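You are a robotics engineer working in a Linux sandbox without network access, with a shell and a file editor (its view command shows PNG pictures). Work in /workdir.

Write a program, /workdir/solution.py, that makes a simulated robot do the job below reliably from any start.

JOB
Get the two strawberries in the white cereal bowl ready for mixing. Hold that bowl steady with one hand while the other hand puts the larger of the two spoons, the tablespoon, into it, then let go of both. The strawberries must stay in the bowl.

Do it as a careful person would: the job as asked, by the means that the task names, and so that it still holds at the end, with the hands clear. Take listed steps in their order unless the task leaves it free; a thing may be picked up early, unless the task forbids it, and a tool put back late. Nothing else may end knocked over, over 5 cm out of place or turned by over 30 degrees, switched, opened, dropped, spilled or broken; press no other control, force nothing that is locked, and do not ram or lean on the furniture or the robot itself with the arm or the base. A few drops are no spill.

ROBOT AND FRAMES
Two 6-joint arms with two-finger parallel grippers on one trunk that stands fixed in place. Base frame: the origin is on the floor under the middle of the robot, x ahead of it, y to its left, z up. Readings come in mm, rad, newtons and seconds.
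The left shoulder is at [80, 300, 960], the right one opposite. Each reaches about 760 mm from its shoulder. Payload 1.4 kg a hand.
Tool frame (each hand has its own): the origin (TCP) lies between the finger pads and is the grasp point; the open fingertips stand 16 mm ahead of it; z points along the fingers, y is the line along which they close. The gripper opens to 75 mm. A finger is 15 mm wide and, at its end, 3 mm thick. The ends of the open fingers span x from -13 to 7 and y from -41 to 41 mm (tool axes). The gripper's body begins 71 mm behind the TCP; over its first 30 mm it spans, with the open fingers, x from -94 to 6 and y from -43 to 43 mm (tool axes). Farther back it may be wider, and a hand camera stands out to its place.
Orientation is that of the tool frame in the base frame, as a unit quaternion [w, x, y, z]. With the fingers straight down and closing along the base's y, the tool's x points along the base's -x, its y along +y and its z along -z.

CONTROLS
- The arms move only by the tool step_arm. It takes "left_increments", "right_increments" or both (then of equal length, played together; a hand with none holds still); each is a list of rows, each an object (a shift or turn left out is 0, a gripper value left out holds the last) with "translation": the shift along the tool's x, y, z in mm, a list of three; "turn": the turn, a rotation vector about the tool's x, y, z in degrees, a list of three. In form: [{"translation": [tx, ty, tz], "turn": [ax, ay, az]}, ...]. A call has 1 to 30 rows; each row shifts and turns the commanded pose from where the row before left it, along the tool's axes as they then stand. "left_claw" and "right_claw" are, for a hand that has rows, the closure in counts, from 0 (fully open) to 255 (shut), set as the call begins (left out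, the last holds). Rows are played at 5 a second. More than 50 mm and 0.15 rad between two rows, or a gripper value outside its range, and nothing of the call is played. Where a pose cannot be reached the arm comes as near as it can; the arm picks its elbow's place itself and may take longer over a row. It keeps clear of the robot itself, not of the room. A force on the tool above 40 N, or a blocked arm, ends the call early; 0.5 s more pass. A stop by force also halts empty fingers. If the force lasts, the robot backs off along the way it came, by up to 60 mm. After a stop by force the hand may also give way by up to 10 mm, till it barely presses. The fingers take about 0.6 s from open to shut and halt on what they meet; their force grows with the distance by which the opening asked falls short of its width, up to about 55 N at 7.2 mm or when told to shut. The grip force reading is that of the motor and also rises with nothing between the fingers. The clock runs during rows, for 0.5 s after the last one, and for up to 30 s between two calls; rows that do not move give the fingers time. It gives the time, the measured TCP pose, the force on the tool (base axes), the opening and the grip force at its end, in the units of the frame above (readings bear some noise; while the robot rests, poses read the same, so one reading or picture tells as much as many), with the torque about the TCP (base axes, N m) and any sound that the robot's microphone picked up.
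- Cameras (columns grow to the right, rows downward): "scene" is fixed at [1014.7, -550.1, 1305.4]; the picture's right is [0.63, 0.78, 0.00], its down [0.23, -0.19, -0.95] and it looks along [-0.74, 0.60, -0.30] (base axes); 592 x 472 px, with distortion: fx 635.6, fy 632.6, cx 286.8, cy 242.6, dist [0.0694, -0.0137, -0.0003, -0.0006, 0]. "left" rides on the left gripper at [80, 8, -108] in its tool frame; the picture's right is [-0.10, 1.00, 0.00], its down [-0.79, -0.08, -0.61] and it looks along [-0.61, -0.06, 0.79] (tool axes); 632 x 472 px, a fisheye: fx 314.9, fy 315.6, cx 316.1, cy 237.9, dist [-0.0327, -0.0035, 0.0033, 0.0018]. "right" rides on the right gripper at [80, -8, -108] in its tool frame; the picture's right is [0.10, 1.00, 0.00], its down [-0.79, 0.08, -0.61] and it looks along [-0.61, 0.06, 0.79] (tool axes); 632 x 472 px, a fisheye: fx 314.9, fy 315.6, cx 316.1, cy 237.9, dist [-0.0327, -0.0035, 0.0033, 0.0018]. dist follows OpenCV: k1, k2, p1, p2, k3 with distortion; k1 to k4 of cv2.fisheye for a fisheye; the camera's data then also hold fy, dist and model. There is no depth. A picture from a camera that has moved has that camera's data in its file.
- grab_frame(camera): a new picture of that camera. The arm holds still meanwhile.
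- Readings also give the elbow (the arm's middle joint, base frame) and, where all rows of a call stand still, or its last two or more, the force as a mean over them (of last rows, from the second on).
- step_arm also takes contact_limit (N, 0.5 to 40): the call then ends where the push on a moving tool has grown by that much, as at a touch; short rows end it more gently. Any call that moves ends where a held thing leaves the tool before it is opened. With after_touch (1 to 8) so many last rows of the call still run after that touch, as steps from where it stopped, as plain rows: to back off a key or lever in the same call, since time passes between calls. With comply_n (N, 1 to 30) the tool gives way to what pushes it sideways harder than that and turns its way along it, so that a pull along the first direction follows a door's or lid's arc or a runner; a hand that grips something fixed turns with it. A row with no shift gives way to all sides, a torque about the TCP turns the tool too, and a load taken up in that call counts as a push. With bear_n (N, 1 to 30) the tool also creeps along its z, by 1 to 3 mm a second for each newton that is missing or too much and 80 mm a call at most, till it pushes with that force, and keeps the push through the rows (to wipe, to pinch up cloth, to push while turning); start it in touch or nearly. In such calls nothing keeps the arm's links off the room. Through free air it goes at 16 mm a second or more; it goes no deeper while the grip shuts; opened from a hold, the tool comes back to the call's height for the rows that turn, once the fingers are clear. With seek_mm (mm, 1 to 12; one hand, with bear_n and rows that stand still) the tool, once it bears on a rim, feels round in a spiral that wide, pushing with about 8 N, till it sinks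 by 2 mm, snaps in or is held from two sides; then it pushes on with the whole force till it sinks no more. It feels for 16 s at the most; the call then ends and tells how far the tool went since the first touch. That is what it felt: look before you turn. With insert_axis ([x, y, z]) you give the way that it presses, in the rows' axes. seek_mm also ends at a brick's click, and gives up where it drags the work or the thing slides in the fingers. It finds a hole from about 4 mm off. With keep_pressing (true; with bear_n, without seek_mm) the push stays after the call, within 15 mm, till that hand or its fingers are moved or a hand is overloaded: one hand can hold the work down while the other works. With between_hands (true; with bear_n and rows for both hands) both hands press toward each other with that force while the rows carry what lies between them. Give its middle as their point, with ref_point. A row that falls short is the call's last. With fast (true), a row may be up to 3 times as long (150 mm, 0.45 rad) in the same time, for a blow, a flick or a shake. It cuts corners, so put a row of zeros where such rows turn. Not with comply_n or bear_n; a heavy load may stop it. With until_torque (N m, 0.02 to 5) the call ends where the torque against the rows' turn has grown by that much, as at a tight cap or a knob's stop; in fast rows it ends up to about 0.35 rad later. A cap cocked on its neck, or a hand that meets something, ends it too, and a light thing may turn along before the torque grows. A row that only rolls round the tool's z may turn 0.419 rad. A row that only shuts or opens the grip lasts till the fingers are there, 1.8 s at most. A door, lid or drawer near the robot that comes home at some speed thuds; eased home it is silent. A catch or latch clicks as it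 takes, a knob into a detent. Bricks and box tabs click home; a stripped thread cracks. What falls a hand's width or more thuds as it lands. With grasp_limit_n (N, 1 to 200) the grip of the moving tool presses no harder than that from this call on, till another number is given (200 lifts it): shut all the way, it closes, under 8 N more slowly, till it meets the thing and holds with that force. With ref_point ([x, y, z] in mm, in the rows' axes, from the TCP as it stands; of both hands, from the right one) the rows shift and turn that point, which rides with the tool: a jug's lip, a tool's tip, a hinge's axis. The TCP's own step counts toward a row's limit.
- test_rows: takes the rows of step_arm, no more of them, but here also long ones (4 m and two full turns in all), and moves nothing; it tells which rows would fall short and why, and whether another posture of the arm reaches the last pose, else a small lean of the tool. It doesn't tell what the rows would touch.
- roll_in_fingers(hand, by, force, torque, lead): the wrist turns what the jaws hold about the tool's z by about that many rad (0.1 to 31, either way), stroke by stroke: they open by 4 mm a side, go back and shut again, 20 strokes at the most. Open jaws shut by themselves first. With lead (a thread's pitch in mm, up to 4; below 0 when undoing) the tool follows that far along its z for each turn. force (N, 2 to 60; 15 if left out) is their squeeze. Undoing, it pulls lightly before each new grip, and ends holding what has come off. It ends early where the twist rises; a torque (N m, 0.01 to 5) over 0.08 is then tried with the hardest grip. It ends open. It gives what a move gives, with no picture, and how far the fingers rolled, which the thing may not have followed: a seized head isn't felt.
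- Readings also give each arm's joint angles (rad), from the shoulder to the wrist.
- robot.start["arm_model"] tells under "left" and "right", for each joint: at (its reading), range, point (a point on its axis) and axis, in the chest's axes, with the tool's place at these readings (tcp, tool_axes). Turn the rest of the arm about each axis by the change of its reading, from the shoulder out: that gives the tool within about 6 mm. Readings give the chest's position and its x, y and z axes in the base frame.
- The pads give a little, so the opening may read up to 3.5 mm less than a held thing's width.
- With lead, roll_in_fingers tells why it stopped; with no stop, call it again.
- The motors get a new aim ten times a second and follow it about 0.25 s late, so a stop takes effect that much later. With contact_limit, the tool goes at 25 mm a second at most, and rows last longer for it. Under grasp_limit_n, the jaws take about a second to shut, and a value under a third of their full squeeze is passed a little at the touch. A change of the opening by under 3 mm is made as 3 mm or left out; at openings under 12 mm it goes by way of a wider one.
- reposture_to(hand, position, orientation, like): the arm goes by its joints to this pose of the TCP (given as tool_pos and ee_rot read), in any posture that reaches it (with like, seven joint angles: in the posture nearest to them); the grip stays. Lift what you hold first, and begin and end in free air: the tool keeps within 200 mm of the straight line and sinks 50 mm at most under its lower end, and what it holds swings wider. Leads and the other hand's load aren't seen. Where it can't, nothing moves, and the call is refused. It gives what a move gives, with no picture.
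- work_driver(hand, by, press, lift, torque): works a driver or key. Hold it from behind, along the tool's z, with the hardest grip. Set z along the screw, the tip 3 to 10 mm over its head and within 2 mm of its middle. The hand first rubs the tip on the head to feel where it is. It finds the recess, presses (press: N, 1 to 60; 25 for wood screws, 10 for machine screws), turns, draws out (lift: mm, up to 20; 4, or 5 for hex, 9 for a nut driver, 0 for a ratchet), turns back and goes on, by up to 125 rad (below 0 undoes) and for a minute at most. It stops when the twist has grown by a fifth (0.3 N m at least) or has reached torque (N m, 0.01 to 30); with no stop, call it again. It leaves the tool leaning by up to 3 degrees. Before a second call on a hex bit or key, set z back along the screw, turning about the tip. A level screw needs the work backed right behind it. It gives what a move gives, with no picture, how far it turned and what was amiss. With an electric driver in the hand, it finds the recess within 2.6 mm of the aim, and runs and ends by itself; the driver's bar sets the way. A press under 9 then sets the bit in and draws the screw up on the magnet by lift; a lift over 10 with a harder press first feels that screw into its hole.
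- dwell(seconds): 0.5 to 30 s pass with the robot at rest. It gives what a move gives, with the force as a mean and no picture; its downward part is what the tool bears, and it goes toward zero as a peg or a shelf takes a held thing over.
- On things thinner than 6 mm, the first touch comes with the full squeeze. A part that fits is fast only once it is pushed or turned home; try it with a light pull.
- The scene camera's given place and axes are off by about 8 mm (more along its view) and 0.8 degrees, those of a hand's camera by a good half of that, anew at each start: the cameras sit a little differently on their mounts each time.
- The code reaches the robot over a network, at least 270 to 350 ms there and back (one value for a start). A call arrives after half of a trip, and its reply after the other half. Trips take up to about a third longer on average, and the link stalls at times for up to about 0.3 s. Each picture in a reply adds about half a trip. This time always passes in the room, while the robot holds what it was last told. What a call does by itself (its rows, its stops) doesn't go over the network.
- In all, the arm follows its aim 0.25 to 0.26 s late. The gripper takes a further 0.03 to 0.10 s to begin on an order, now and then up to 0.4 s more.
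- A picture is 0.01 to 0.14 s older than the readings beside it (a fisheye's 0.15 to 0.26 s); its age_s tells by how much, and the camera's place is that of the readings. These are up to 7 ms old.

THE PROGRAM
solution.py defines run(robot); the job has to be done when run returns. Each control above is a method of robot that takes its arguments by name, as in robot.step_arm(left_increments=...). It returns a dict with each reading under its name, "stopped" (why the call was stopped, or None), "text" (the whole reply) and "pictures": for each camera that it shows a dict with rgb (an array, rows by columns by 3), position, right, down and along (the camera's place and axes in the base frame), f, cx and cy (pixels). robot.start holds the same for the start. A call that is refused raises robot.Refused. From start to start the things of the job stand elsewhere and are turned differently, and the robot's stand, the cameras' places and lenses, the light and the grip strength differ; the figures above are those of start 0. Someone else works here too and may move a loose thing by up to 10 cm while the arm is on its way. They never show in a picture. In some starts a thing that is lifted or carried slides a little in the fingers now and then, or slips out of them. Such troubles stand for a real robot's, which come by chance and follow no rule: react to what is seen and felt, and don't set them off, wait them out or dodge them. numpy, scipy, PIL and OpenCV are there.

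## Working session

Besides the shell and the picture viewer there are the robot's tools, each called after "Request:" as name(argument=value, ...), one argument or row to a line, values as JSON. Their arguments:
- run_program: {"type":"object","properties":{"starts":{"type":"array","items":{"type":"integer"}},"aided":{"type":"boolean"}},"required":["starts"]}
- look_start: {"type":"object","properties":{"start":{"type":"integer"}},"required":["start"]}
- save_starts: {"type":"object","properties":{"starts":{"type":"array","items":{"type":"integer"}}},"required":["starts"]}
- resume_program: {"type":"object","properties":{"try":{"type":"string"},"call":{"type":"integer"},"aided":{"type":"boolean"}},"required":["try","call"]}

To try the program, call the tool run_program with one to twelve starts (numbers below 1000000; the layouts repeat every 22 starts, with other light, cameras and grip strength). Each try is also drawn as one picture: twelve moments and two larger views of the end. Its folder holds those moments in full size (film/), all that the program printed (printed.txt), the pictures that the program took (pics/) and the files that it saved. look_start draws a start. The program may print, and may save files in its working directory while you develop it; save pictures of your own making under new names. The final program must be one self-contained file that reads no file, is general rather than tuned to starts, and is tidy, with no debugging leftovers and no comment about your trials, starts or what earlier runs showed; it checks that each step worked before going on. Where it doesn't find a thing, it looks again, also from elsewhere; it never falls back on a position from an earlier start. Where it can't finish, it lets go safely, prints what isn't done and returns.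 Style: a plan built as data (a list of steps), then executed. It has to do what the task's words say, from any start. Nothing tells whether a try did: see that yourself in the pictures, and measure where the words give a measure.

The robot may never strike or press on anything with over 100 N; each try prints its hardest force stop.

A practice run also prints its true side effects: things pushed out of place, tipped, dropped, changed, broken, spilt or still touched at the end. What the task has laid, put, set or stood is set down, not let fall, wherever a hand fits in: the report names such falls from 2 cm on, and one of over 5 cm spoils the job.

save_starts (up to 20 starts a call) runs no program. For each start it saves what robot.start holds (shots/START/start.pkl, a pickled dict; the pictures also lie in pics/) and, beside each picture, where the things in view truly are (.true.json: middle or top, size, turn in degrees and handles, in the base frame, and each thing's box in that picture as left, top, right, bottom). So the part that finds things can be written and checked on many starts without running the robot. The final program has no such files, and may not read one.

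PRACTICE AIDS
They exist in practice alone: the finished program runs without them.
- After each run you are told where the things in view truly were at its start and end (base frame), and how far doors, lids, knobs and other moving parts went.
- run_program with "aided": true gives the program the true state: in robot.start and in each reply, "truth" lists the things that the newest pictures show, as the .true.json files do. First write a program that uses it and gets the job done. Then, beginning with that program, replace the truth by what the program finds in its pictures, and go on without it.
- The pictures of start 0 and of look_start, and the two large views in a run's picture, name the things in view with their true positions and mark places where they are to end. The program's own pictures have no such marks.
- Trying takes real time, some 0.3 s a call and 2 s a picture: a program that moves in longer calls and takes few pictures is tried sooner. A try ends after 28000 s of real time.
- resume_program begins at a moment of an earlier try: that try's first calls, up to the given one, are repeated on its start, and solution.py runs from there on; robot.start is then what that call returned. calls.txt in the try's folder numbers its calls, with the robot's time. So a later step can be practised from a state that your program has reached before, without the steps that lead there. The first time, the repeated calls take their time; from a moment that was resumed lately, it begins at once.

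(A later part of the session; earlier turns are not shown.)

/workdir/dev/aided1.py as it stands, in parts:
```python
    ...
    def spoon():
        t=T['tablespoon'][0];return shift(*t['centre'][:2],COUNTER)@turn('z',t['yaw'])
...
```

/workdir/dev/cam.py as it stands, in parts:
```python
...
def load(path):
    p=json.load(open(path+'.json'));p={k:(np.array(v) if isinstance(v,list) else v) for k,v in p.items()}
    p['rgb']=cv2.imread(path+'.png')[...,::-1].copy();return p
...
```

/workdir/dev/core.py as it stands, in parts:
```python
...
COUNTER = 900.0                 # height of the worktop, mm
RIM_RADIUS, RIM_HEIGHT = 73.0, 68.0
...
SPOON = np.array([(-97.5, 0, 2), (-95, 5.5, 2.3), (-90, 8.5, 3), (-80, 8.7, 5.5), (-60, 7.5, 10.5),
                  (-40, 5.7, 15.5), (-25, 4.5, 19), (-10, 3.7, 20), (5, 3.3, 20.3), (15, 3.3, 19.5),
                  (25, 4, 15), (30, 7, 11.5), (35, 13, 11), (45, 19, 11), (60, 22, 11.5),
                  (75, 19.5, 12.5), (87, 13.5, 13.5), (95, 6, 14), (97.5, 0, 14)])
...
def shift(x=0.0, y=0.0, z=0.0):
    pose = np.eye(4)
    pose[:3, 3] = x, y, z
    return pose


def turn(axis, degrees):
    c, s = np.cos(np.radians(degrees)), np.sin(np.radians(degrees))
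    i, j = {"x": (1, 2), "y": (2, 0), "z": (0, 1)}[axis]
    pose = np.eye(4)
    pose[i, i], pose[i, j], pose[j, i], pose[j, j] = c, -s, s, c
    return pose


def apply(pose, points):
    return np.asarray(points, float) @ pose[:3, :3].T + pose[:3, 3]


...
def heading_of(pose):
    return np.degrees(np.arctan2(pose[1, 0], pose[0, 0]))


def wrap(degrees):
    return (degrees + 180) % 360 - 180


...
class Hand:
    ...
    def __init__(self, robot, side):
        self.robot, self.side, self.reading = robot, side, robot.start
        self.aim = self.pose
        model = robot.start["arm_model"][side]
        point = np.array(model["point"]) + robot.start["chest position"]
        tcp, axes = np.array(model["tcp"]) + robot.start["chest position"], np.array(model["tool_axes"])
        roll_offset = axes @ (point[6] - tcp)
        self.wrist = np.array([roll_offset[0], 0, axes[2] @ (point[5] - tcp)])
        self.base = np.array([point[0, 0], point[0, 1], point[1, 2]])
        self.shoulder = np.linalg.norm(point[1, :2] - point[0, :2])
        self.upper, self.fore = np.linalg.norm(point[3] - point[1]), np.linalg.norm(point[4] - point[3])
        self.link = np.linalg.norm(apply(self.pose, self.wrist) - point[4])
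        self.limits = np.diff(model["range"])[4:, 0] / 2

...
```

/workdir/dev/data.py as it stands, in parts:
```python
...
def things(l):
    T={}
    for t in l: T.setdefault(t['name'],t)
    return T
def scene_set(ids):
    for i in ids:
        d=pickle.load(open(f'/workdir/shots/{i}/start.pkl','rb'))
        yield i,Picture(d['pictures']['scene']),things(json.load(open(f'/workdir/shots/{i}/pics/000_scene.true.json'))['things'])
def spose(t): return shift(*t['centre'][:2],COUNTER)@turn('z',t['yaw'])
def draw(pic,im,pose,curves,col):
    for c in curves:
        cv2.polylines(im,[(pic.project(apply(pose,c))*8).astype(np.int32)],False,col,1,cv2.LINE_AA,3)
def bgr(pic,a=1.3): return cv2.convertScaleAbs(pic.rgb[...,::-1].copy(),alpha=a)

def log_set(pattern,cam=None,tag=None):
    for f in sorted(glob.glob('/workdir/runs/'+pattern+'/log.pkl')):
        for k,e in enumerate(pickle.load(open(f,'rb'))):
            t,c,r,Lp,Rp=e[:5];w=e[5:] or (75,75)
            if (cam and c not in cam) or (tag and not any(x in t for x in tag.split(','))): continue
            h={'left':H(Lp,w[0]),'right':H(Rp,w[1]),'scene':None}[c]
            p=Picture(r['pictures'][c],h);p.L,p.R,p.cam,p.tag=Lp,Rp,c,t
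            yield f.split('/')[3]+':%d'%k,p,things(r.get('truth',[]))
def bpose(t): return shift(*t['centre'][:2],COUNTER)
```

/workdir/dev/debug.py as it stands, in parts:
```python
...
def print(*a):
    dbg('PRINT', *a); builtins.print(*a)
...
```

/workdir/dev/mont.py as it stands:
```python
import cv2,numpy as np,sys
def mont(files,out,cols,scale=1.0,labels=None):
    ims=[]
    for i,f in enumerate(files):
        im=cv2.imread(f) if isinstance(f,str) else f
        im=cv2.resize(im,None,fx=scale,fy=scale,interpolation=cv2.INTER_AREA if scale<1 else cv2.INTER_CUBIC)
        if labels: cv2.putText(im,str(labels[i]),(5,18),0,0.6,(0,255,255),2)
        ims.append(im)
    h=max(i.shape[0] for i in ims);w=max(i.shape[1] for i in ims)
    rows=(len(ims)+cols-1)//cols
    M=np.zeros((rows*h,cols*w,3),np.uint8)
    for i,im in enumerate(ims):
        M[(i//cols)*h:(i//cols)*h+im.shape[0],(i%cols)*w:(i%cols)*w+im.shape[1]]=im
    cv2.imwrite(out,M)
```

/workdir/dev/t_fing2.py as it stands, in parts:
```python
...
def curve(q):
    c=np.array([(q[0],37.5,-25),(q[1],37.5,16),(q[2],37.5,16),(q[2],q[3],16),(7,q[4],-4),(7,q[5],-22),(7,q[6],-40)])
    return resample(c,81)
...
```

View /workdir/dev/m0.png

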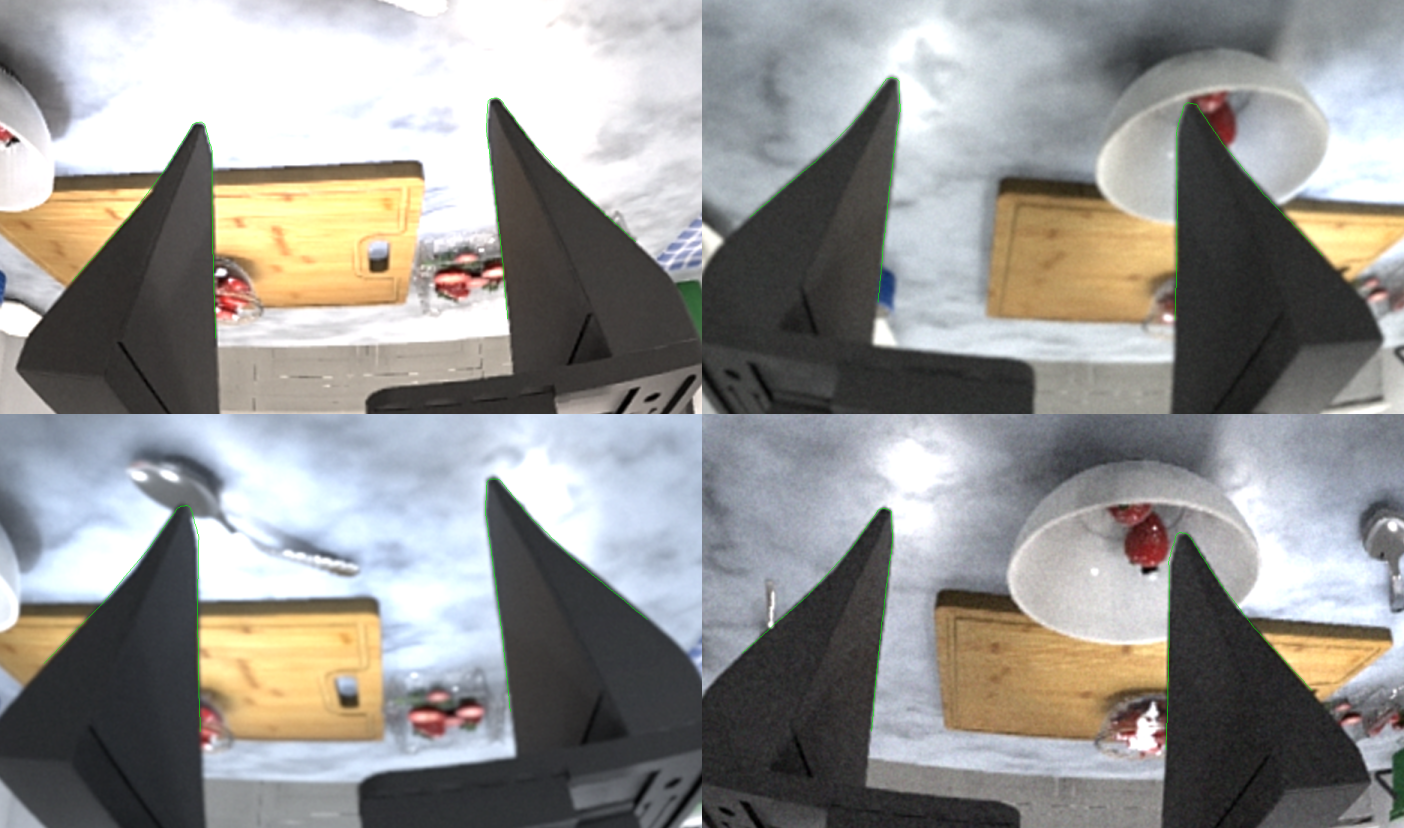

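```bash
cd /workdir/dev && cat > vision.py <<'E'


# ---------------------------------------------------------------- seeing
import os
FLOOR=float(os.environ.get('FLOOR',0.1));SUR=float(os.environ.get('SUR',0.7));BFLOOR=float(os.environ.get('BFLOOR',0.005));BW=float(os.environ.get('BW',0.7))
BOWL_OUTSIDE = ((76, 68), (72, 48), (62, 27), (45, 10), (32, 0))
FINGER = np.array([(-34, 37.5, -25), (-4.5, 37.5, 16), (5.2, 37.5, 16), (5.2, 40.6, 16), (7, 42.3, -4), (7, 47.5, -22), (7, 55.7, -40)])

def resample(curve, count):
    run = np.r_[0, np.cumsum(np.linalg.norm(np.diff(curve, axis=0), axis=1))]
    return np.stack([np.interp(np.linspace(0, run[-1], count), run, column) for column in curve.T], 1)


def circle(radius, height, count):
    angle = np.linspace(0, 2 * np.pi, count)
    return np.stack([radius * np.cos(angle), radius * np.sin(angle), np.full(count, height)], 1)


def varied(pose, offsets):
    """Copies of a pose, each shifted (mm) and turned (degrees) in its own axes by a row of six offsets."""
    change = np.tile(np.eye(4), (len(offsets), 1, 1))
    change[:, :3, 3] = offsets[:, :3]
    change[:, :3, :3] = Rotation.from_rotvec(offsets[:, 3:], degrees=True).as_matrix()
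    return pose @ change


def slope_of(layer, blur):
    layer = cv2.GaussianBlur(layer, (0, 0), blur)
    return cv2.Sobel(layer, -1, 1, 0) + 1j * cv2.Sobel(layer, -1, 0, 1)


class Picture:
    """A camera picture, reduced to a field of sharp edges with their directions."""

    def __init__(self, data, offset=(0, 0, 0)):
        self.data, self.eye = data, np.add(data["position"], offset, dtype=float)
        self.axes = np.array([data["right"], data["down"], data["along"]], float)
        self.light = np.log(np.asarray(data["rgb"], np.float32) + 12)
        self.clear, self.fields = np.ones(self.light.shape[:2], np.uint8), {}
        if data["model"] == "fisheye":
            rows, columns = np.indices(self.clear.shape)
            self.clear[np.hypot(columns - data["cx"], rows - data["cy"]) > 1.03 * data["f"]] = 0
        fine, coarse = slope_of(self.light.mean(2), 0.8), slope_of(self.light.mean(2), 2.5)
        self.energy, self.lie = np.maximum((fine * np.conj(fine - coarse)).real, 0), -np.exp(2j * np.angle(fine))
        self.grain = 8 * np.percentile(self.energy[self.clear > 0], 35)
        red, green, blue = cv2.split(cv2.GaussianBlur(self.light, (0, 0), 1.2))
        self.coloured, self.red = np.clip(4 * (red - blue) - 1.2, 0, 1), red - green > 0.55

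    def project(self, points):
        """Pixels of points given in the base frame."""
        x, y, z = np.moveaxis((points - self.eye.astype(points.dtype)) @ self.axes.T.astype(points.dtype), -1, 0)
        k = [float(value) for value in self.data["dist"]]
        if self.data["model"] == "fisheye":
            across = np.hypot(x, y) + 1e-6
            angle = np.arctan2(across, z)
            a2 = np.minimum(angle * angle, 1.7)
            gain = angle * (1 + a2 * (k[0] + a2 * (k[1] + a2 * (k[2] + a2 * k[3])))) / across
        else:
            z = np.maximum(z, 1)
            r2 = np.minimum((x * x + y * y) / (z * z), 1)
            gain = (1 + r2 * (k[0] + r2 * (k[1] + r2 * k[4]))) / z
        return np.stack([self.data["cx"] + self.data["f"] * gain * x,
                         self.data["cy"] + self.data["fy"] * gain * y], -1)

    def region(self, points, hull=True):
        """The pixels within a closed line in the room, or within the hull of some points."""
        pixels = np.clip(self.project(points), -9999, 9999).astype(np.int32)
        return cv2.fillPoly(np.zeros_like(self.clear), [cv2.convexHull(pixels) if hull else pixels], 1)

    def hide(self, region, margin=3):
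        """Leave a region out of account."""
        disc = cv2.getStructuringElement(cv2.MORPH_ELLIPSE, (2 * margin + 1,) * 2)
        self.clear, self.fields = self.clear * (1 - cv2.dilate(region, disc)), {}

    def hide_hand(self, pose, width, margin):
        finger = np.vstack([FINGER, (7, 68, -58), (7, 37.5, -75), (-60, 37.5, -65)]) + (0, width / 2 - 37.5, 0)
        body = np.array([(x, y, z) for x, z in ((-94, -68), (6, -68), (6, -130)) for y in (-55, 0, 55)])
        for part in (finger, finger * (1, -1, 1), body):
            self.hide(self.region(apply(pose, part)), margin)

    def hide_bowl(self, bowl):
        self.hide(self.region(apply(bowl, np.vstack([circle(*ring, 40) for ring in BOWL_OUTSIDE]))))

    def hide_floor(self, edge):
        corners = np.array([(edge, -700), (edge, 700), (edge + 500, 700), (edge + 500, -700), (edge, -700)])
        self.hide(1 - self.region(resample(np.c_[corners, np.full(5, COUNTER)], 381), hull=False))

    def field(self, floor, blur):
        """Per pixel: the edge's direction as a doubled angle, any edge or colour, and whether it is in view."""
        blur = max(0.5, round(2 * blur) / 2)
        if (floor, blur) not in self.fields:
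            strength = self.energy / (self.energy + self.grain + floor)
            layers = np.dstack([strength * self.lie.real, strength * self.lie.imag,
                                np.maximum(strength, self.coloured), self.clear]) * self.clear[..., None]
            self.fields[floor, blur] = cv2.GaussianBlur(layers.astype(np.float32), (0, 0), blur)
        return self.fields[floor, blur]

    def blur_for(self, place, mm):
        """The blur in pixels that so many mm make at this place."""
        return mm * self.data["f"] / np.linalg.norm(place - self.eye)

    def trace(self, poses, curve, field):
        """For each pose, as means over what shows of a curve: the edge along it and any edge there.

        They count for less the less of the curve is in view.
        """
        poses = poses.astype(np.float32)
        pixels = self.project(curve.astype(np.float32) @ poses[:, :3, :3].transpose(0, 2, 1) + poses[:, None, :3, 3])
        found = cv2.remap(field, (pixels[:, 1:] + pixels[:, :-1]) / 2, None, cv2.INTER_LINEAR)
        du, dv = np.moveaxis(np.diff(pixels, axis=1), -1, 0)
        along = (found[..., 0] * (du * du - dv * dv) + found[..., 1] * 2 * du * dv) / (du * du + dv * dv + 1e-3)
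        seen = 0.6 * found[..., 3].mean(1) + 0.4
        return along.mean(1) / seen, found[..., 2].mean(1) / seen


def refine(match, picture, pose, spread, doubt=0.005):
    """The best match near a pose, by a shrinking random search; `doubt` is the cost of straying one `spread`."""
    random, spread = np.random.default_rng(0), np.array(spread, float)
    mean, scatter = np.zeros(6), np.diag(spread)
    for mm in (3.0, 2.5, 2.0, 2.0, 1.5, 1.5, 1.0, 1.0, 0.8, 0.8, 0.6, 0.6):
        offsets = mean + random.standard_normal((150 * np.count_nonzero(spread), len(scatter))) @ scatter
        scores = match(picture, varied(pose, offsets), picture.blur_for(pose[:3, 3], mm))
        best = offsets[np.argsort(doubt * ((offsets / (spread + 1e-9)) ** 2).sum(1) - scores)[:30]]
        scatter = np.vstack([(best - mean) / np.sqrt(len(best)), np.diag(spread) * 0.03])
        mean = best.mean(0)
    pose = varied(pose, mean[None])
    return pose[0], float(match(picture, pose, picture.blur_for(pose[0, :3, 3], 0.6))[0])


def search(match, picture, area, headings, keep, spread):
    """The best places on the counter within (x0, x1, y0, y1), as (pose, score), best first."""
    grid = np.mgrid[area[0]:area[1]:5, area[2]:area[3]:5].reshape(2, -1).T
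    poses = np.tile(shift(z=COUNTER), (len(grid), 1, 1))
    poses[:, :2, 3] = grid
    pixels = picture.project(poses[:, :3, 3])
    poses = poses[((pixels > -30) & (pixels < np.add(picture.clear.shape[::-1], 30))).all(1)]
    if not len(poses):
        return []
    blur = picture.blur_for(poses[:, :3, 3].mean(0), 3)
    scores = np.array([match(picture, poses @ turn("z", heading), blur, True) for heading in headings])
    found = []
    for _ in range(keep):
        h, p = np.unravel_index(scores.argmax(), scores.shape)
        found.append(refine(match, picture, poses[p] @ turn("z", headings[h]), spread))
        scores[np.ix_(np.abs(wrap(np.subtract(headings, headings[h]))) < 25,
                      np.linalg.norm(poses[:, :2, 3] - poses[p, :2, 3], axis=1) < 25)] = -9
    return sorted(found, key=lambda item: -item[1])


def spoon_outline(first, last, margin, count):
    """Both edges of the spoon between two rows of its table, joined round the end, `margin` mm outside."""
    side = SPOON[first:last].copy() if first == 0 else SPOON[first:last][::-1].copy()
    side[0, 0] += margin * np.sign(side[0, 0])
    side[1, 0] += 0.7 * margin * np.sign(side[0, 0])
    side[1:, 1] += margin
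    return resample(np.vstack([side[::-1], side[1:] * (1, -1, 1)]), count)


OUTLINES = {coarse: [spoon_outline(0, 11, 0, count), spoon_outline(11, None, 0, count * 2 // 3),
                     spoon_outline(0, 11, 14, count // 2), spoon_outline(12, None, 14, count // 3)]
            for coarse, count in ((True, 25), (False, 73))}


def spoon_match(picture, poses, blur, coarse=False):
    """High where both handle and head are outlined by edges and lie on a plain ground."""
    field = picture.field(FLOOR, blur)
    handle, head, by_handle, by_head = (picture.trace(poses, curve, field) for curve in OUTLINES[coarse])
    handle, head = handle[0] - SUR * by_handle[1], head[0] - SUR * by_head[1]
    return (handle + head) / 4 + np.minimum(handle, head) / 2


def bowl_match(picture, poses, blur, coarse=False):
    """High where the rim is outlined by edges and the wall inside it is plain."""
    count, field = 41 if coarse else 121, picture.field(BFLOOR, blur)
    rim = picture.trace(poses, circle(RIM_RADIUS + 0.5, RIM_HEIGHT - 1, count), field)[0]
    return rim - BW * picture.trace(poses, circle(RIM_RADIUS - 10, RIM_HEIGHT - 16, count // 2), field)[1]


def finger_match(picture, poses, blur):
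    """High where both open fingers are outlined by edges."""
    outline, field = resample(FINGER, 81), picture.field(0.3, blur)
    return sum(picture.trace(poses, outline * (1, side, 1), field)[0] for side in (1, -1)) / 2


def find_edge(picture, behind):
    """The x of the counter's front edge, or None: the first long line across, coming from x = `behind`."""
    xs, ys = np.arange(behind, 200, -2.0), np.arange(-500, 500, 3.0)
    pixels = picture.project(np.stack(np.meshgrid(xs, ys, [COUNTER], indexing="ij"), -1)[:, :, 0]).astype(np.float32)
    colour = cv2.blur(cv2.remap(cv2.GaussianBlur(picture.light, (0, 0), 0.8), pixels, None, cv2.INTER_LINEAR), (15, 1))
    seen = cv2.erode(cv2.remap(picture.clear, pixels, None, cv2.INTER_NEAREST), np.ones((11, 15)))[2:-2] > 0
    step = colour[4:] - colour[:-4]
    step = cv2.dilate(np.abs(step.mean(2)) + 3 * np.abs(step[..., 0] - step[..., 2]), np.ones((5, 1)))
    line = np.array([np.percentile(row[ok], 30) if ok.sum() > 50 else 0 for row, ok in zip(step, seen)])
    if not (line > 0.13).any():
        return None
    first = np.argmax(line > 0.13)
    return float(xs[2 + first + np.argmax(line[first:] > 0.6 * line[first:first + 6].max())] - 5)
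E
python - <<'E'
s=open('/workdir/dev/data.py').read()
s=s[:s.index('def log_set')]+'''
def log_set(pattern,cam=None,tag=None):
    for f in sorted(glob.glob('/workdir/runs/'+pattern+'/log.pkl')):
        off={}
        for k,e in enumerate(pickle.load(open(f,'rb'))):
            t,c,r,Lp,Rp=e[:5];w=e[5:] or ((75,75) if 'hover' in t else (40,40))
            P,w={'left':(Lp,w[0]),'right':(Rp,w[1]),'scene':(None,0)}[c]
            if cam and c not in cam: continue
            if c!='scene' and c not in off and w>73:
                X,s=refine(finger_match,Picture(r['pictures'][c]),P,(4,4,4,0,0,0));off[c]=(np.linalg.inv(P)@X)[:3,3]
            if tag and not any(x in t for x in tag.split(',')): continue
            p=Picture(r['pictures'][c],(0,0,0) if c not in off else -P[:3,:3]@off[c]);p.L,p.R,p.cam,p.tag,p.P=Lp,Rp,c,t,P
            if c!='scene': p.hide_hand(P,w,5)
            yield f.split('/')[3]+':%d'%k,p,things(r.get('truth',[]))
def bpose(t): return shift(*t['centre'][:2],COUNTER)
'''
s=s.replace("def bgr(pic,a=1.3): return cv2.convertScaleAbs(pic.rgb[...,::-1].copy(),alpha=a)","def bgr(pic,a=1.3): return cv2.convertScaleAbs(pic.data['rgb'][...,::-1].copy(),alpha=a)")
open('/workdir/dev/data.py','w').write(s)
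E
cat > t_scene.py <<'E'
from data import *
import time,sys,itertools
a=sys.argv[1]
src={'a':lambda:scene_set(range(0,22)),'b':lambda:itertools.chain(scene_set(range(22,40)),log_set('007*','scene')),'l':lambda:log_set('007*','left'),'r':lambda:log_set('007*','right')}[a]()
for i,p,T in src:
    t0=time.time();sc=p.data['model']!='fisheye'
    B=search(bowl_match,p,(330,760,-420,200),[0],3,(5,5,0,0,0,0) if sc else (9,9,7,0,0,0))
    e0=B[0][0][:3,3]-[*T['dessert bowl']['centre'][:2],900]
    p.hide_bowl(B[0][0]);e=find_edge(p,B[0][0][0,3]+20)
    if e:p.hide_floor(e)
    if 'tablespoon' not in T: continue
    S=search(spoon_match,p,(e or 300,700,-100,400),range(0,360,6),4,(4,4,0,0,0,3) if sc else (6,6,6,0,0,3))
    t=T['tablespoon'];err=[(np.r_[s[:3,3]-[*t['centre'][:2],900],wrap(heading_of(s)-t['yaw'])].round().astype(int).tolist(),round(c,2)) for s,c in S]
    ok=lambda e:np.hypot(*e[:2])<55 and abs(e[3])<12
    print(i,'bowl',e0.round(),round(B[0][1],2),'spoon',err[0],'' if ok(err[0][0]) else 'BAD',[c for e,c in err if not ok(e)][:1],[c for e,c in err if ok(e)][:1],round(time.time()-t0,1))
E
(python t_scene.py a > /tmp/a.txt; python t_scene.py l >> /tmp/a.txt ) & (python t_scene.py b > /tmp/b.txt; python t_scene.py r >> /tmp/b.txt) ; wait; cat /tmp/a.txt /tmp/b.txt
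```

```text
0 bowl [3. 7. 0.] 0.69 spoon ([1, 16, 0, 4], 0.29)  [0.16] [0.29] 1.2
1 bowl [-12.  -7.   0.] 0.6 spoon ([3, -4, 0, -1], 0.22)  [0.17] [0.22] 1.6
2 bowl [10. -1.  0.] 0.79 spoon ([3, -2, 0, 4], 0.35)  [0.29] [0.35] 1.4
3 bowl [-5. -8.  0.] 0.61 spoon ([6, -14, 0, 11], 0.32)  [0.16] [0.32] 1.4
4 bowl [-26.  21.   0.] 0.61 spoon ([-22, 30, 0, -2], 0.3)  [0.16] [0.3] 1.6
5 bowl [-1.  1.  0.] 0.67 spoon ([151, -70, 0, 104], 0.27) BAD [0.27] [] 1.5
6 bowl [19.  5.  0.] 0.76 spoon ([17, 2, 0, 1], 0.36)  [0.25] [0.36] 1.3
7 bowl [-3. -8.  0.] 0.74 spoon ([7, -6, 0, -1], 0.27)  [0.18] [0.27] 1.4
8 bowl [-24. -11.   0.] 0.59 spoon ([8, 1, 0, 8], 0.18)  [0.16] [0.18] 1.6
9 bowl [ 15. -13.   0.] 0.7 spoon ([11, -9, 0, -2], 0.2)  [0.18] [0.2] 1.7
10 bowl [17.  3.  0.] 0.73 spoon ([23, 7, 0, 6], 0.31)  [0.15] [0.31] 1.1
11 bowl [-30.  10.   0.] 0.55 spoon ([-37, 27, 0, 0], 0.47)  [0.25] [0.47] 1.7
12 bowl [42. 30.  0.] 0.76 spoon ([44, 10, 0, 8], 0.21)  [0.17] [0.21] 1.4
13 bowl [12. -0.  0.] 0.63 spoon ([12, 2, 0, -1], 0.31)  [0.2] [0.31] 1.6
14 bowl [12. 28.  0.] 0.74 spoon ([11, 18, 0, 1], 0.38)  [0.16] [0.38] 1.2
15 bowl [21. -2.  0.] 0.65 spoon ([243, -36, 0, 107], 0.27) BAD [0.27] [] 1.5
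16 bowl [-14.   3.   0.] 0.59 spoon ([8, 6, 0, 4], 0.28)  [0.22] [0.28] 1.6
17 bowl [-0.  3.  0.] 0.72 spoon ([3, 1, 0, 1], 0.29)  [0.16] [0.29] 1.1
18 bowl [ 23. -19.   0.] 0.6 spoon ([28, -36, 0, 0], 0.36)  [0.22] [0.36] 1.4
19 bowl [-16.  17.   0.] 0.71 spoon ([-14, 20, 0, 1], 0.31)  [0.19] [0.31] 1.3
20 bowl [-14.  -5.   0.] 0.58 spoon ([199, -184, 0, 114], 0.23) BAD [0.23] [] 1.5
21 bowl [  4. -13.   0.] 0.63 spoon ([3, -11, 0, -1], 0.3)  [0.09] [0.3] 1.3
007_start44:0 bowl [-8. -5. 14.] 0.59 spoon ([10, -10, 2, -3], 0.35)  [0.16] [0.35] 1.6
007_start45:0 bowl [  5.   3. -11.] 0.6 spoon ([8, 4, 3, -5], 0.42)  [0.29] [0.42] 2.0
007_start48:0 bowl [ 6. -8. 22.] 0.43 spoon ([130, 54, -1, -133], 0.33) BAD [0.33] [] 1.9
007_start50:0 bowl [  7.   9. -13.] 0.61 spoon ([-25, 23, 0, 0], 0.28)  [0.23] [0.28] 2.2
007_start52:0 bowl [-1.  9. -2.] 0.66 spoon ([3, 5, -1, -1], 0.35)  [0.26] [0.35] 2.2
007_start55:0 bowl [-10.   4.  -4.] 0.63 spoon ([-11, -1, 1, 0], 0.33)  [0.22] [0.33] 2.2
007_start58:0 bowl [-10.   5.  -4.] 0.63 spoon ([5, 6, -6, 5], 0.23)  [0.21] [0.23] 1.9
007_start59:0 bowl [-6.  5. -3.] 0.45 spoon ([4, 4, -5, -3], 0.27)  [0.26] [0.27] 1.9
007_start62:0 bowl [  2. -10.  10.] 0.53 spoon ([175, -103, -2, 55], 0.29) BAD [0.29] [0.28] 1.9
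007_start63:0 bowl [-1. 10. -7.] 0.73 spoon ([-6, 5, -1, -1], 0.37)  [0.23] [0.37] 1.5
22 bowl [-22.  -6.   0.] 0.66 spoon ([-24, -3, 0, -1], 0.3)  [0.19] [0.3] 1.3
23 bowl [-14.  -5.   0.] 0.62 spoon ([-10, -1, 0, -2], 0.28)  [0.13] [0.28] 1.6
24 bowl [-38.   2.   0.] 0.57 spoon ([-29, 37, 0, 158], 0.25) BAD [0.25] [] 1.7
25 bowl [  2. -12.   0.] 0.62 spoon ([2, -5, 0, 1], 0.33)  [0.18] [0.33] 1.7
26 bowl [10. -2.  0.] 0.75 spoon ([18, 0, 0, 0], 0.43)  [0.21] [0.43] 1.5
27 bowl [21.  3.  0.] 0.77 spoon ([164, -20, 0, 101], 0.29) BAD [0.29] [] 1.5
28 bowl [15. 14.  0.] 0.75 spoon ([-164, 151, 0, 169], 0.26) BAD [0.26] [] 1.6
29 bowl [-9. -6.  0.] 0.64 spoon ([-8, -3, 0, -2], 0.28)  [0.19] [0.28] 1.4
30 bowl [6. 2. 0.] 0.74 spoon ([21, -1, 0, 5], 0.24)  [0.19] [0.24] 1.3
31 bowl [-11. -12.   0.] 0.38 spoon ([202, -79, 0, -86], 0.18) BAD [0.18] [] 1.6
32 bowl [5. 2. 0.] 0.7 spoon ([17, 3, 0, -3], 0.33)  [0.29] [0.33] 1.4
33 bowl [-44. -18.   0.] 0.54 spoon ([-35, 3, 0, -1], 0.41)  [0.21] [0.41] 1.6
34 bowl [-19. -10.   0.] 0.66 spoon ([67, -39, 0, 61], 0.11) BAD [0.11] [] 1.5
35 bowl [17.  3.  0.] 0.76 spoon ([29, -1, 0, -1], 0.3)  [0.27] [0.3] 1.4
36 bowl [31. -9.  0.] 0.55 spoon ([36, -19, 0, 1], 0.3)  [0.06] [0.3] 1.3
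37 bowl [-7. 12.  0.] 0.66 spoon ([5, 10, 0, -1], 0.31)  [0.26] [0.31] 1.6
38 bowl [12. -6.  0.] 0.75 spoon ([29, -20, 0, -5], 0.18)  [0.18] [0.18] 1.5
39 bowl [28. -2.  0.] 0.79 spoon ([23, -9, 0, 2], 0.31)  [0.22] [0.31] 1.2
007_start44:2 bowl [ 2. 18.  0.] 0.63 spoon ([18, 23, 0, 174], 0.17) BAD [0.17] [] 1.3
007_start45:2 bowl [ -9. -10.   0.] 0.69 spoon ([-14, -6, 0, -1], 0.32)  [0.17] [0.32] 1.7
007_start48:2 bowl [12. -5.  0.] 0.7 spoon ([12, -6, 0, 3], 0.27)  [0.16] [0.27] 1.6
007_start50:2 bowl [ 7. -5.  0.] 0.73 spoon ([15, -31, 0, 17], 0.31) BAD [0.31] [0.3] 1.5
007_start52:2 bowl [13. -2.  0.] 0.64 spoon ([28, -8, 0, 5], 0.29)  [0.22] [0.29] 1.4
007_start55:2 bowl [25.  5.  0.] 0.78 spoon ([27, -1, 0, 4], 0.26)  [0.2] [0.26] 1.5
007_start58:2 bowl [-17. -11.   0.] 0.53 spoon ([-27, -6, 0, -3], 0.28)  [0.08] [0.28] 1.8
007_start59:2 bowl [-3. -8.  0.] 0.73 spoon ([222, -37, 0, -94], 0.24) BAD [0.24] [] 1.6
007_start62:2 bowl [-3.  8.  0.] 0.71 spoon ([-8, 15, 0, -1], 0.37)  [0.22] [0.37] 1.6
007_start63:2 bowl [-11.   5.   0.] 0.75 spoon ([-6, 6, 0, 0], 0.35)  [0.21] [0.35] 1.2
007_start44:1 bowl [ 5. -1.  2.] 0.48 spoon ([15, 4, -2, -2], 0.29)  [0.04] [0.29] 1.4
007_start45:1 bowl [-2. -4.  6.] 0.55 spoon ([1, -11, -1, -1], 0.27)  [0.17] [0.27] 1.7
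007_start48:1 bowl [ 5. -3. 14.] 0.5 spoon ([53, 29, 3, -3], 0.29) BAD [0.29] [] 1.7
007_start50:1 bowl [-0. -4. -4.] 0.6 spoon ([31, -43, -4, -174], 0.26) BAD [0.26] [0.25] 1.9
007_start52:1 bowl [-0. -8. -2.] 0.63 spoon ([2, -29, -1, -1], 0.22)  [0.22] [0.22] 1.9
007_start55:1 bowl [ -0.  -4. -10.] 0.63 spoon ([-20, -26, -4, 1], 0.23)  [0.21] [0.23] 1.9
007_start58:1 bowl [-1.  5. 16.] 0.47 spoon ([16, 35, 1, 5], 0.24)  [0.19] [0.24] 1.7
007_start59:1 bowl [2. 5. 4.] 0.44 spoon ([219, -43, 2, 106], 0.18) BAD [0.18] [] 1.8
007_start62:1 bowl [ 1. -6.  1.] 0.49 spoon ([139, -121, 0, 60], 0.2) BAD [0.2] [] 1.9
007_start63:1 bowl [-1. -0.  6.] 0.56 spoon ([25, 19, 0, -6], 0.26)  [0.14] [0.26] 1.6
```

```bash
cd /workdir/dev && python - <<'E'
s=open('vision.py').read()
s=s.replace('''        self.hide(1 - self.region(resample(np.c_[corners, np.full(5, COUNTER)], 381), hull=False))
''','''        self.hide(1 - self.region(resample(np.c_[corners, np.full(5, COUNTER)], 381), hull=False))
        self.hide(cv2.morphologyEx((self.coloured > 0.3).astype(np.uint8), cv2.MORPH_OPEN, np.ones((5, 5))), 7)
''')
old=s[s.index("def spoon_outline"):s.index("def bowl_match")]
s=s.replace(old,'''def spoon_curves(count):
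    """The edges of the handle and of the head, left and right, and a line round the whole spoon."""
    around = np.vstack([(-112, 0, 2), (-108, 14, 2), SPOON[2:-2] + (0, 15, 0), (108, 15, 14), (113, 0, 14)])
    parts = [resample(SPOON[:11], count), resample(SPOON[11:], count), resample(around, count)]
    return [part * (1, side, 1) for part in parts for side in (1, -1)]


OUTLINES = {True: spoon_curves(10), False: spoon_curves(33)}


def spoon_match(picture, poses, blur, coarse=False):
    """High where both sides of both handle and head are outlined by edges, with plain ground around."""
    field = picture.field(FLOOR, blur)
    traces = np.array([picture.trace(poses, curve, field) for curve in OUTLINES[coarse]])
    return 0.6 * traces[:4, 0].mean(0) + 0.4 * traces[:4, 0].min(0) - SUR * traces[4:, 1].mean(0)


''')
open('vision.py','w').write(s)
s=open('t_scene.py').read()
s=s[:s.index("    print(i")]+'''    good=[c for e,c in err if ok(e)][:1] or [0];bad=[c for e,c in err if not ok(e)][:1] or [0]
    out.append((good[0],bad[0]))
    if good[0]-bad[0]<0.05: print(i,err[0],good,bad)
print(a,'true',np.percentile([g for g,b in out],[0,10,50,100]).round(2),'false',np.percentile([b for g,b in out],[50,90,100]).round(2))
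'''
s=s.replace("for i,p,T in src:","out=[]\nfor i,p,T in src:")
open('t_scene.py','w').write(s)
E
cat > ev.sh <<'E'
(python t_scene.py a > /tmp/a.txt; python t_scene.py l >> /tmp/a.txt ) & (python t_scene.py b > /tmp/b.txt; python t_scene.py r >> /tmp/b.txt) ; wait; cat /tmp/a.txt /tmp/b.txt
E
bash ev.sh; echo; FLOOR=0.04 bash ev.sh
```

```text
0 ([13, 4, 0, 177], 0.19) [0] [0.19]
1 ([1, -1, 0, 0], 0.19) [0.19] [0.14]
9 ([36, -25, 0, 4], 0.14) [0.14] [0.1]
12 ([208, -203, 0, 127], 0.16) [0] [0.16]
15 ([29, -16, 0, 1], 0.18) [0.18] [0.18]
16 ([-49, 106, 0, -21], 0.28) [0.25] [0.28]
a true [0.   0.14 0.27 0.41] false [0.12 0.19 0.28]
007_start48:0 ([132, 51, -2, -134], 0.29) [0] [0.29]
007_start50:0 ([-21, 51, -5, 30], 0.19) [0] [0.19]
007_start59:0 ([179, -35, -1, -75], 0.21) [0] [0.21]
l true [0.   0.   0.29 0.41] false [0.16 0.24 0.29]
24 ([-32, 35, 0, 159], 0.22) [0.14] [0.22]
34 ([186, -234, 0, 51], 0.13) [0] [0.13]
007_start44:2 ([22, 11, 0, 7], 0.15) [0.15] [0.1]
007_start50:2 ([14, -9, 0, -1], 0.27) [0.27] [0.26]
007_start55:2 ([25, -4, 0, 3], 0.24) [0.24] [0.2]
b true [0.   0.14 0.26 0.45] false [0.12 0.17 0.26]
007_start48:1 ([58, 34, 1, -2], 0.24) [0] [0.24]
007_start50:1 ([-18, -21, -2, -1], 0.18) [0.18] [0.16]
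007_start58:1 ([19, 38, -1, 3], 0.18) [0.18] [0.13]
007_start59:1 ([198, -13, -3, 91], 0.18) [0] [0.18]
r true [0.   0.   0.18 0.34] false [0.12 0.19 0.24]

0 ([13, 4, 0, 176], 0.2) [0] [0.2]
1 ([-134, 276, 0, -161], 0.18) [0] [0.18]
2 ([4, -2, 0, 3], 0.23) [0.23] [0.19]
5 ([102, -196, 0, -37], 0.09) [0] [0.09]
9 ([38, -25, 0, 4], 0.14) [0.14] [0.13]
12 ([210, -204, 0, 127], 0.2) [0] [0.2]
15 ([65, -25, 0, 3], 0.21) [0] [0.21]
16 ([-47, 127, 0, -21], 0.27) [0.18] [0.27]
a true [0.   0.   0.27 0.39] false [0.15 0.21 0.27]
007_start48:0 ([126, 55, 2, -133], 0.32) [0] [0.32]
007_start50:0 ([-20, 23, -3, -179], 0.18) [0.14] [0.18]
007_start59:0 ([177, -37, 0, -76], 0.25) [0] [0.25]
l true [0.   0.   0.32 0.44] false [0.16 0.29 0.32]
22 ([5, 5, 0, 5], 0.16) [0.16] [0.12]
24 ([-30, 36, 0, 159], 0.25) [0] [0.25]
31 ([-82, -231, 0, -76], 0.06) [0] [0.06]
34 ([187, -236, 0, 52], 0.15) [0] [0.15]
38 ([181, 41, 0, -17], 0.07) [0] [0.07]
007_start44:2 ([22, 10, 0, 7], 0.14) [0.14] [0.12]
007_start55:2 ([25, -3, 0, 3], 0.25) [0.25] [0.23]
007_start58:2 ([71, -161, 0, -64], 0.09) [0] [0.09]
b true [0.   0.   0.27 0.48] false [0.12 0.18 0.25]
007_start48:1 ([-167, -34, -1, 52], 0.14) [0] [0.14]
007_start50:1 ([-18, -16, 3, -2], 0.19) [0.19] [0.15]
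007_start58:1 ([20, 41, 0, 173], 0.13) [0] [0.13]
007_start59:1 ([193, -49, -1, -73], 0.2) [0] [0.2]
007_start62:1 ([210, 57, 3, -53], 0.12) [0] [0.12]
r true [0.   0.   0.18 0.34] false [0.13 0.15 0.2 ]
```

```bash
cd /workdir/dev && cat > v_scene.py <<'E'
from data import *
from mont import mont
import sys,itertools
ims=[]
def src():
    for a in sys.argv[1].split(','):
        if ':' in a:
            yield from (x for x in log_set('*'+a.split(':')[0]) if x[0].endswith(a))
        else: yield from scene_set([int(a)])
for i,p,T in src():
    sc=p.data['model']!='fisheye'
    B=search(bowl_match,p,(330,760,-420,200),[0],3,(5,5,0,0,0,0) if sc else (9,9,7,0,0,0))
    p.hide_bowl(B[0][0]);e=find_edge(p,B[0][0][0,3]+20)
    if e:p.hide_floor(e)
    sp=(4,4,0,0,0,3) if sc else (6,6,6,0,0,3)
    S=search(spoon_match,p,(e or 300,700,-100,400),range(0,360,6),4,sp)
    c=spose(T['tablespoon'])[:2,3]
    t=search(spoon_match,p,(c[0]-40,c[0]+40,c[1]-40,c[1]+40),range(int(T['tablespoon']['yaw'])-6,int(T['tablespoon']['yaw'])+7,3),1,sp)[0]
    im=bgr(p);f=cv2.cvtColor((p.field(FLOOR,0.5)[...,2]*255).astype(np.uint8),cv2.COLOR_GRAY2BGR);f[p.clear==0]=(80,0,0)
    draw(p,im,S[0][0],OUTLINES[False][:4],(0,0,255));draw(p,im,t[0],OUTLINES[False][:4],(0,255,0))
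    print(i,round(S[0][1],2),round(t[1],2),np.round([p.trace(t[0][None],cv,p.field(FLOOR,0.5)) for cv in OUTLINES[False]],2)[...,0].astype(float).round(2).tolist())
    sl=np.s_[252:,:592] if sc else np.s_[30:250,20:612]
    ims+=[im[sl],f[sl]]
mont(ims,'m0.png',2,1.45)
E
python v_scene.py 0,12,16,24,start48:0,start59:0
```

```text
0 0.19 0.21 [[0.51, 0.75], [0.45, 0.62], [0.34, 0.67], [0.33, 0.46], [0.23, 0.39], [0.06, 0.1]]
12 0.16 0.19 [[0.29, 0.48], [0.22, 0.35], [0.33, 0.66], [0.51, 0.83], [0.04, 0.12], [0.04, 0.17]]
16 0.28 0.25 [[0.63, 0.68], [0.29, 0.5], [0.46, 0.66], [0.29, 0.52], [0.19, 0.27], [0.05, 0.06]]
24 0.22 0.14 [[0.38, 0.43], [0.24, 0.35], [0.46, 0.49], [0.24, 0.58], [0.06, 0.08], [0.16, 0.36]]
007_start48:0 0.29 0.24 [[0.42, 0.49], [0.44, 0.46], [0.32, 0.52], [0.32, 0.56], [0.11, 0.14], [-0.0, 0.17]]
007_start59:0 0.21 0.24 [[0.35, 0.53], [0.21, 0.34], [0.55, 0.59], [0.21, 0.42], [0.03, 0.07], [0.0, 0.04]]
```

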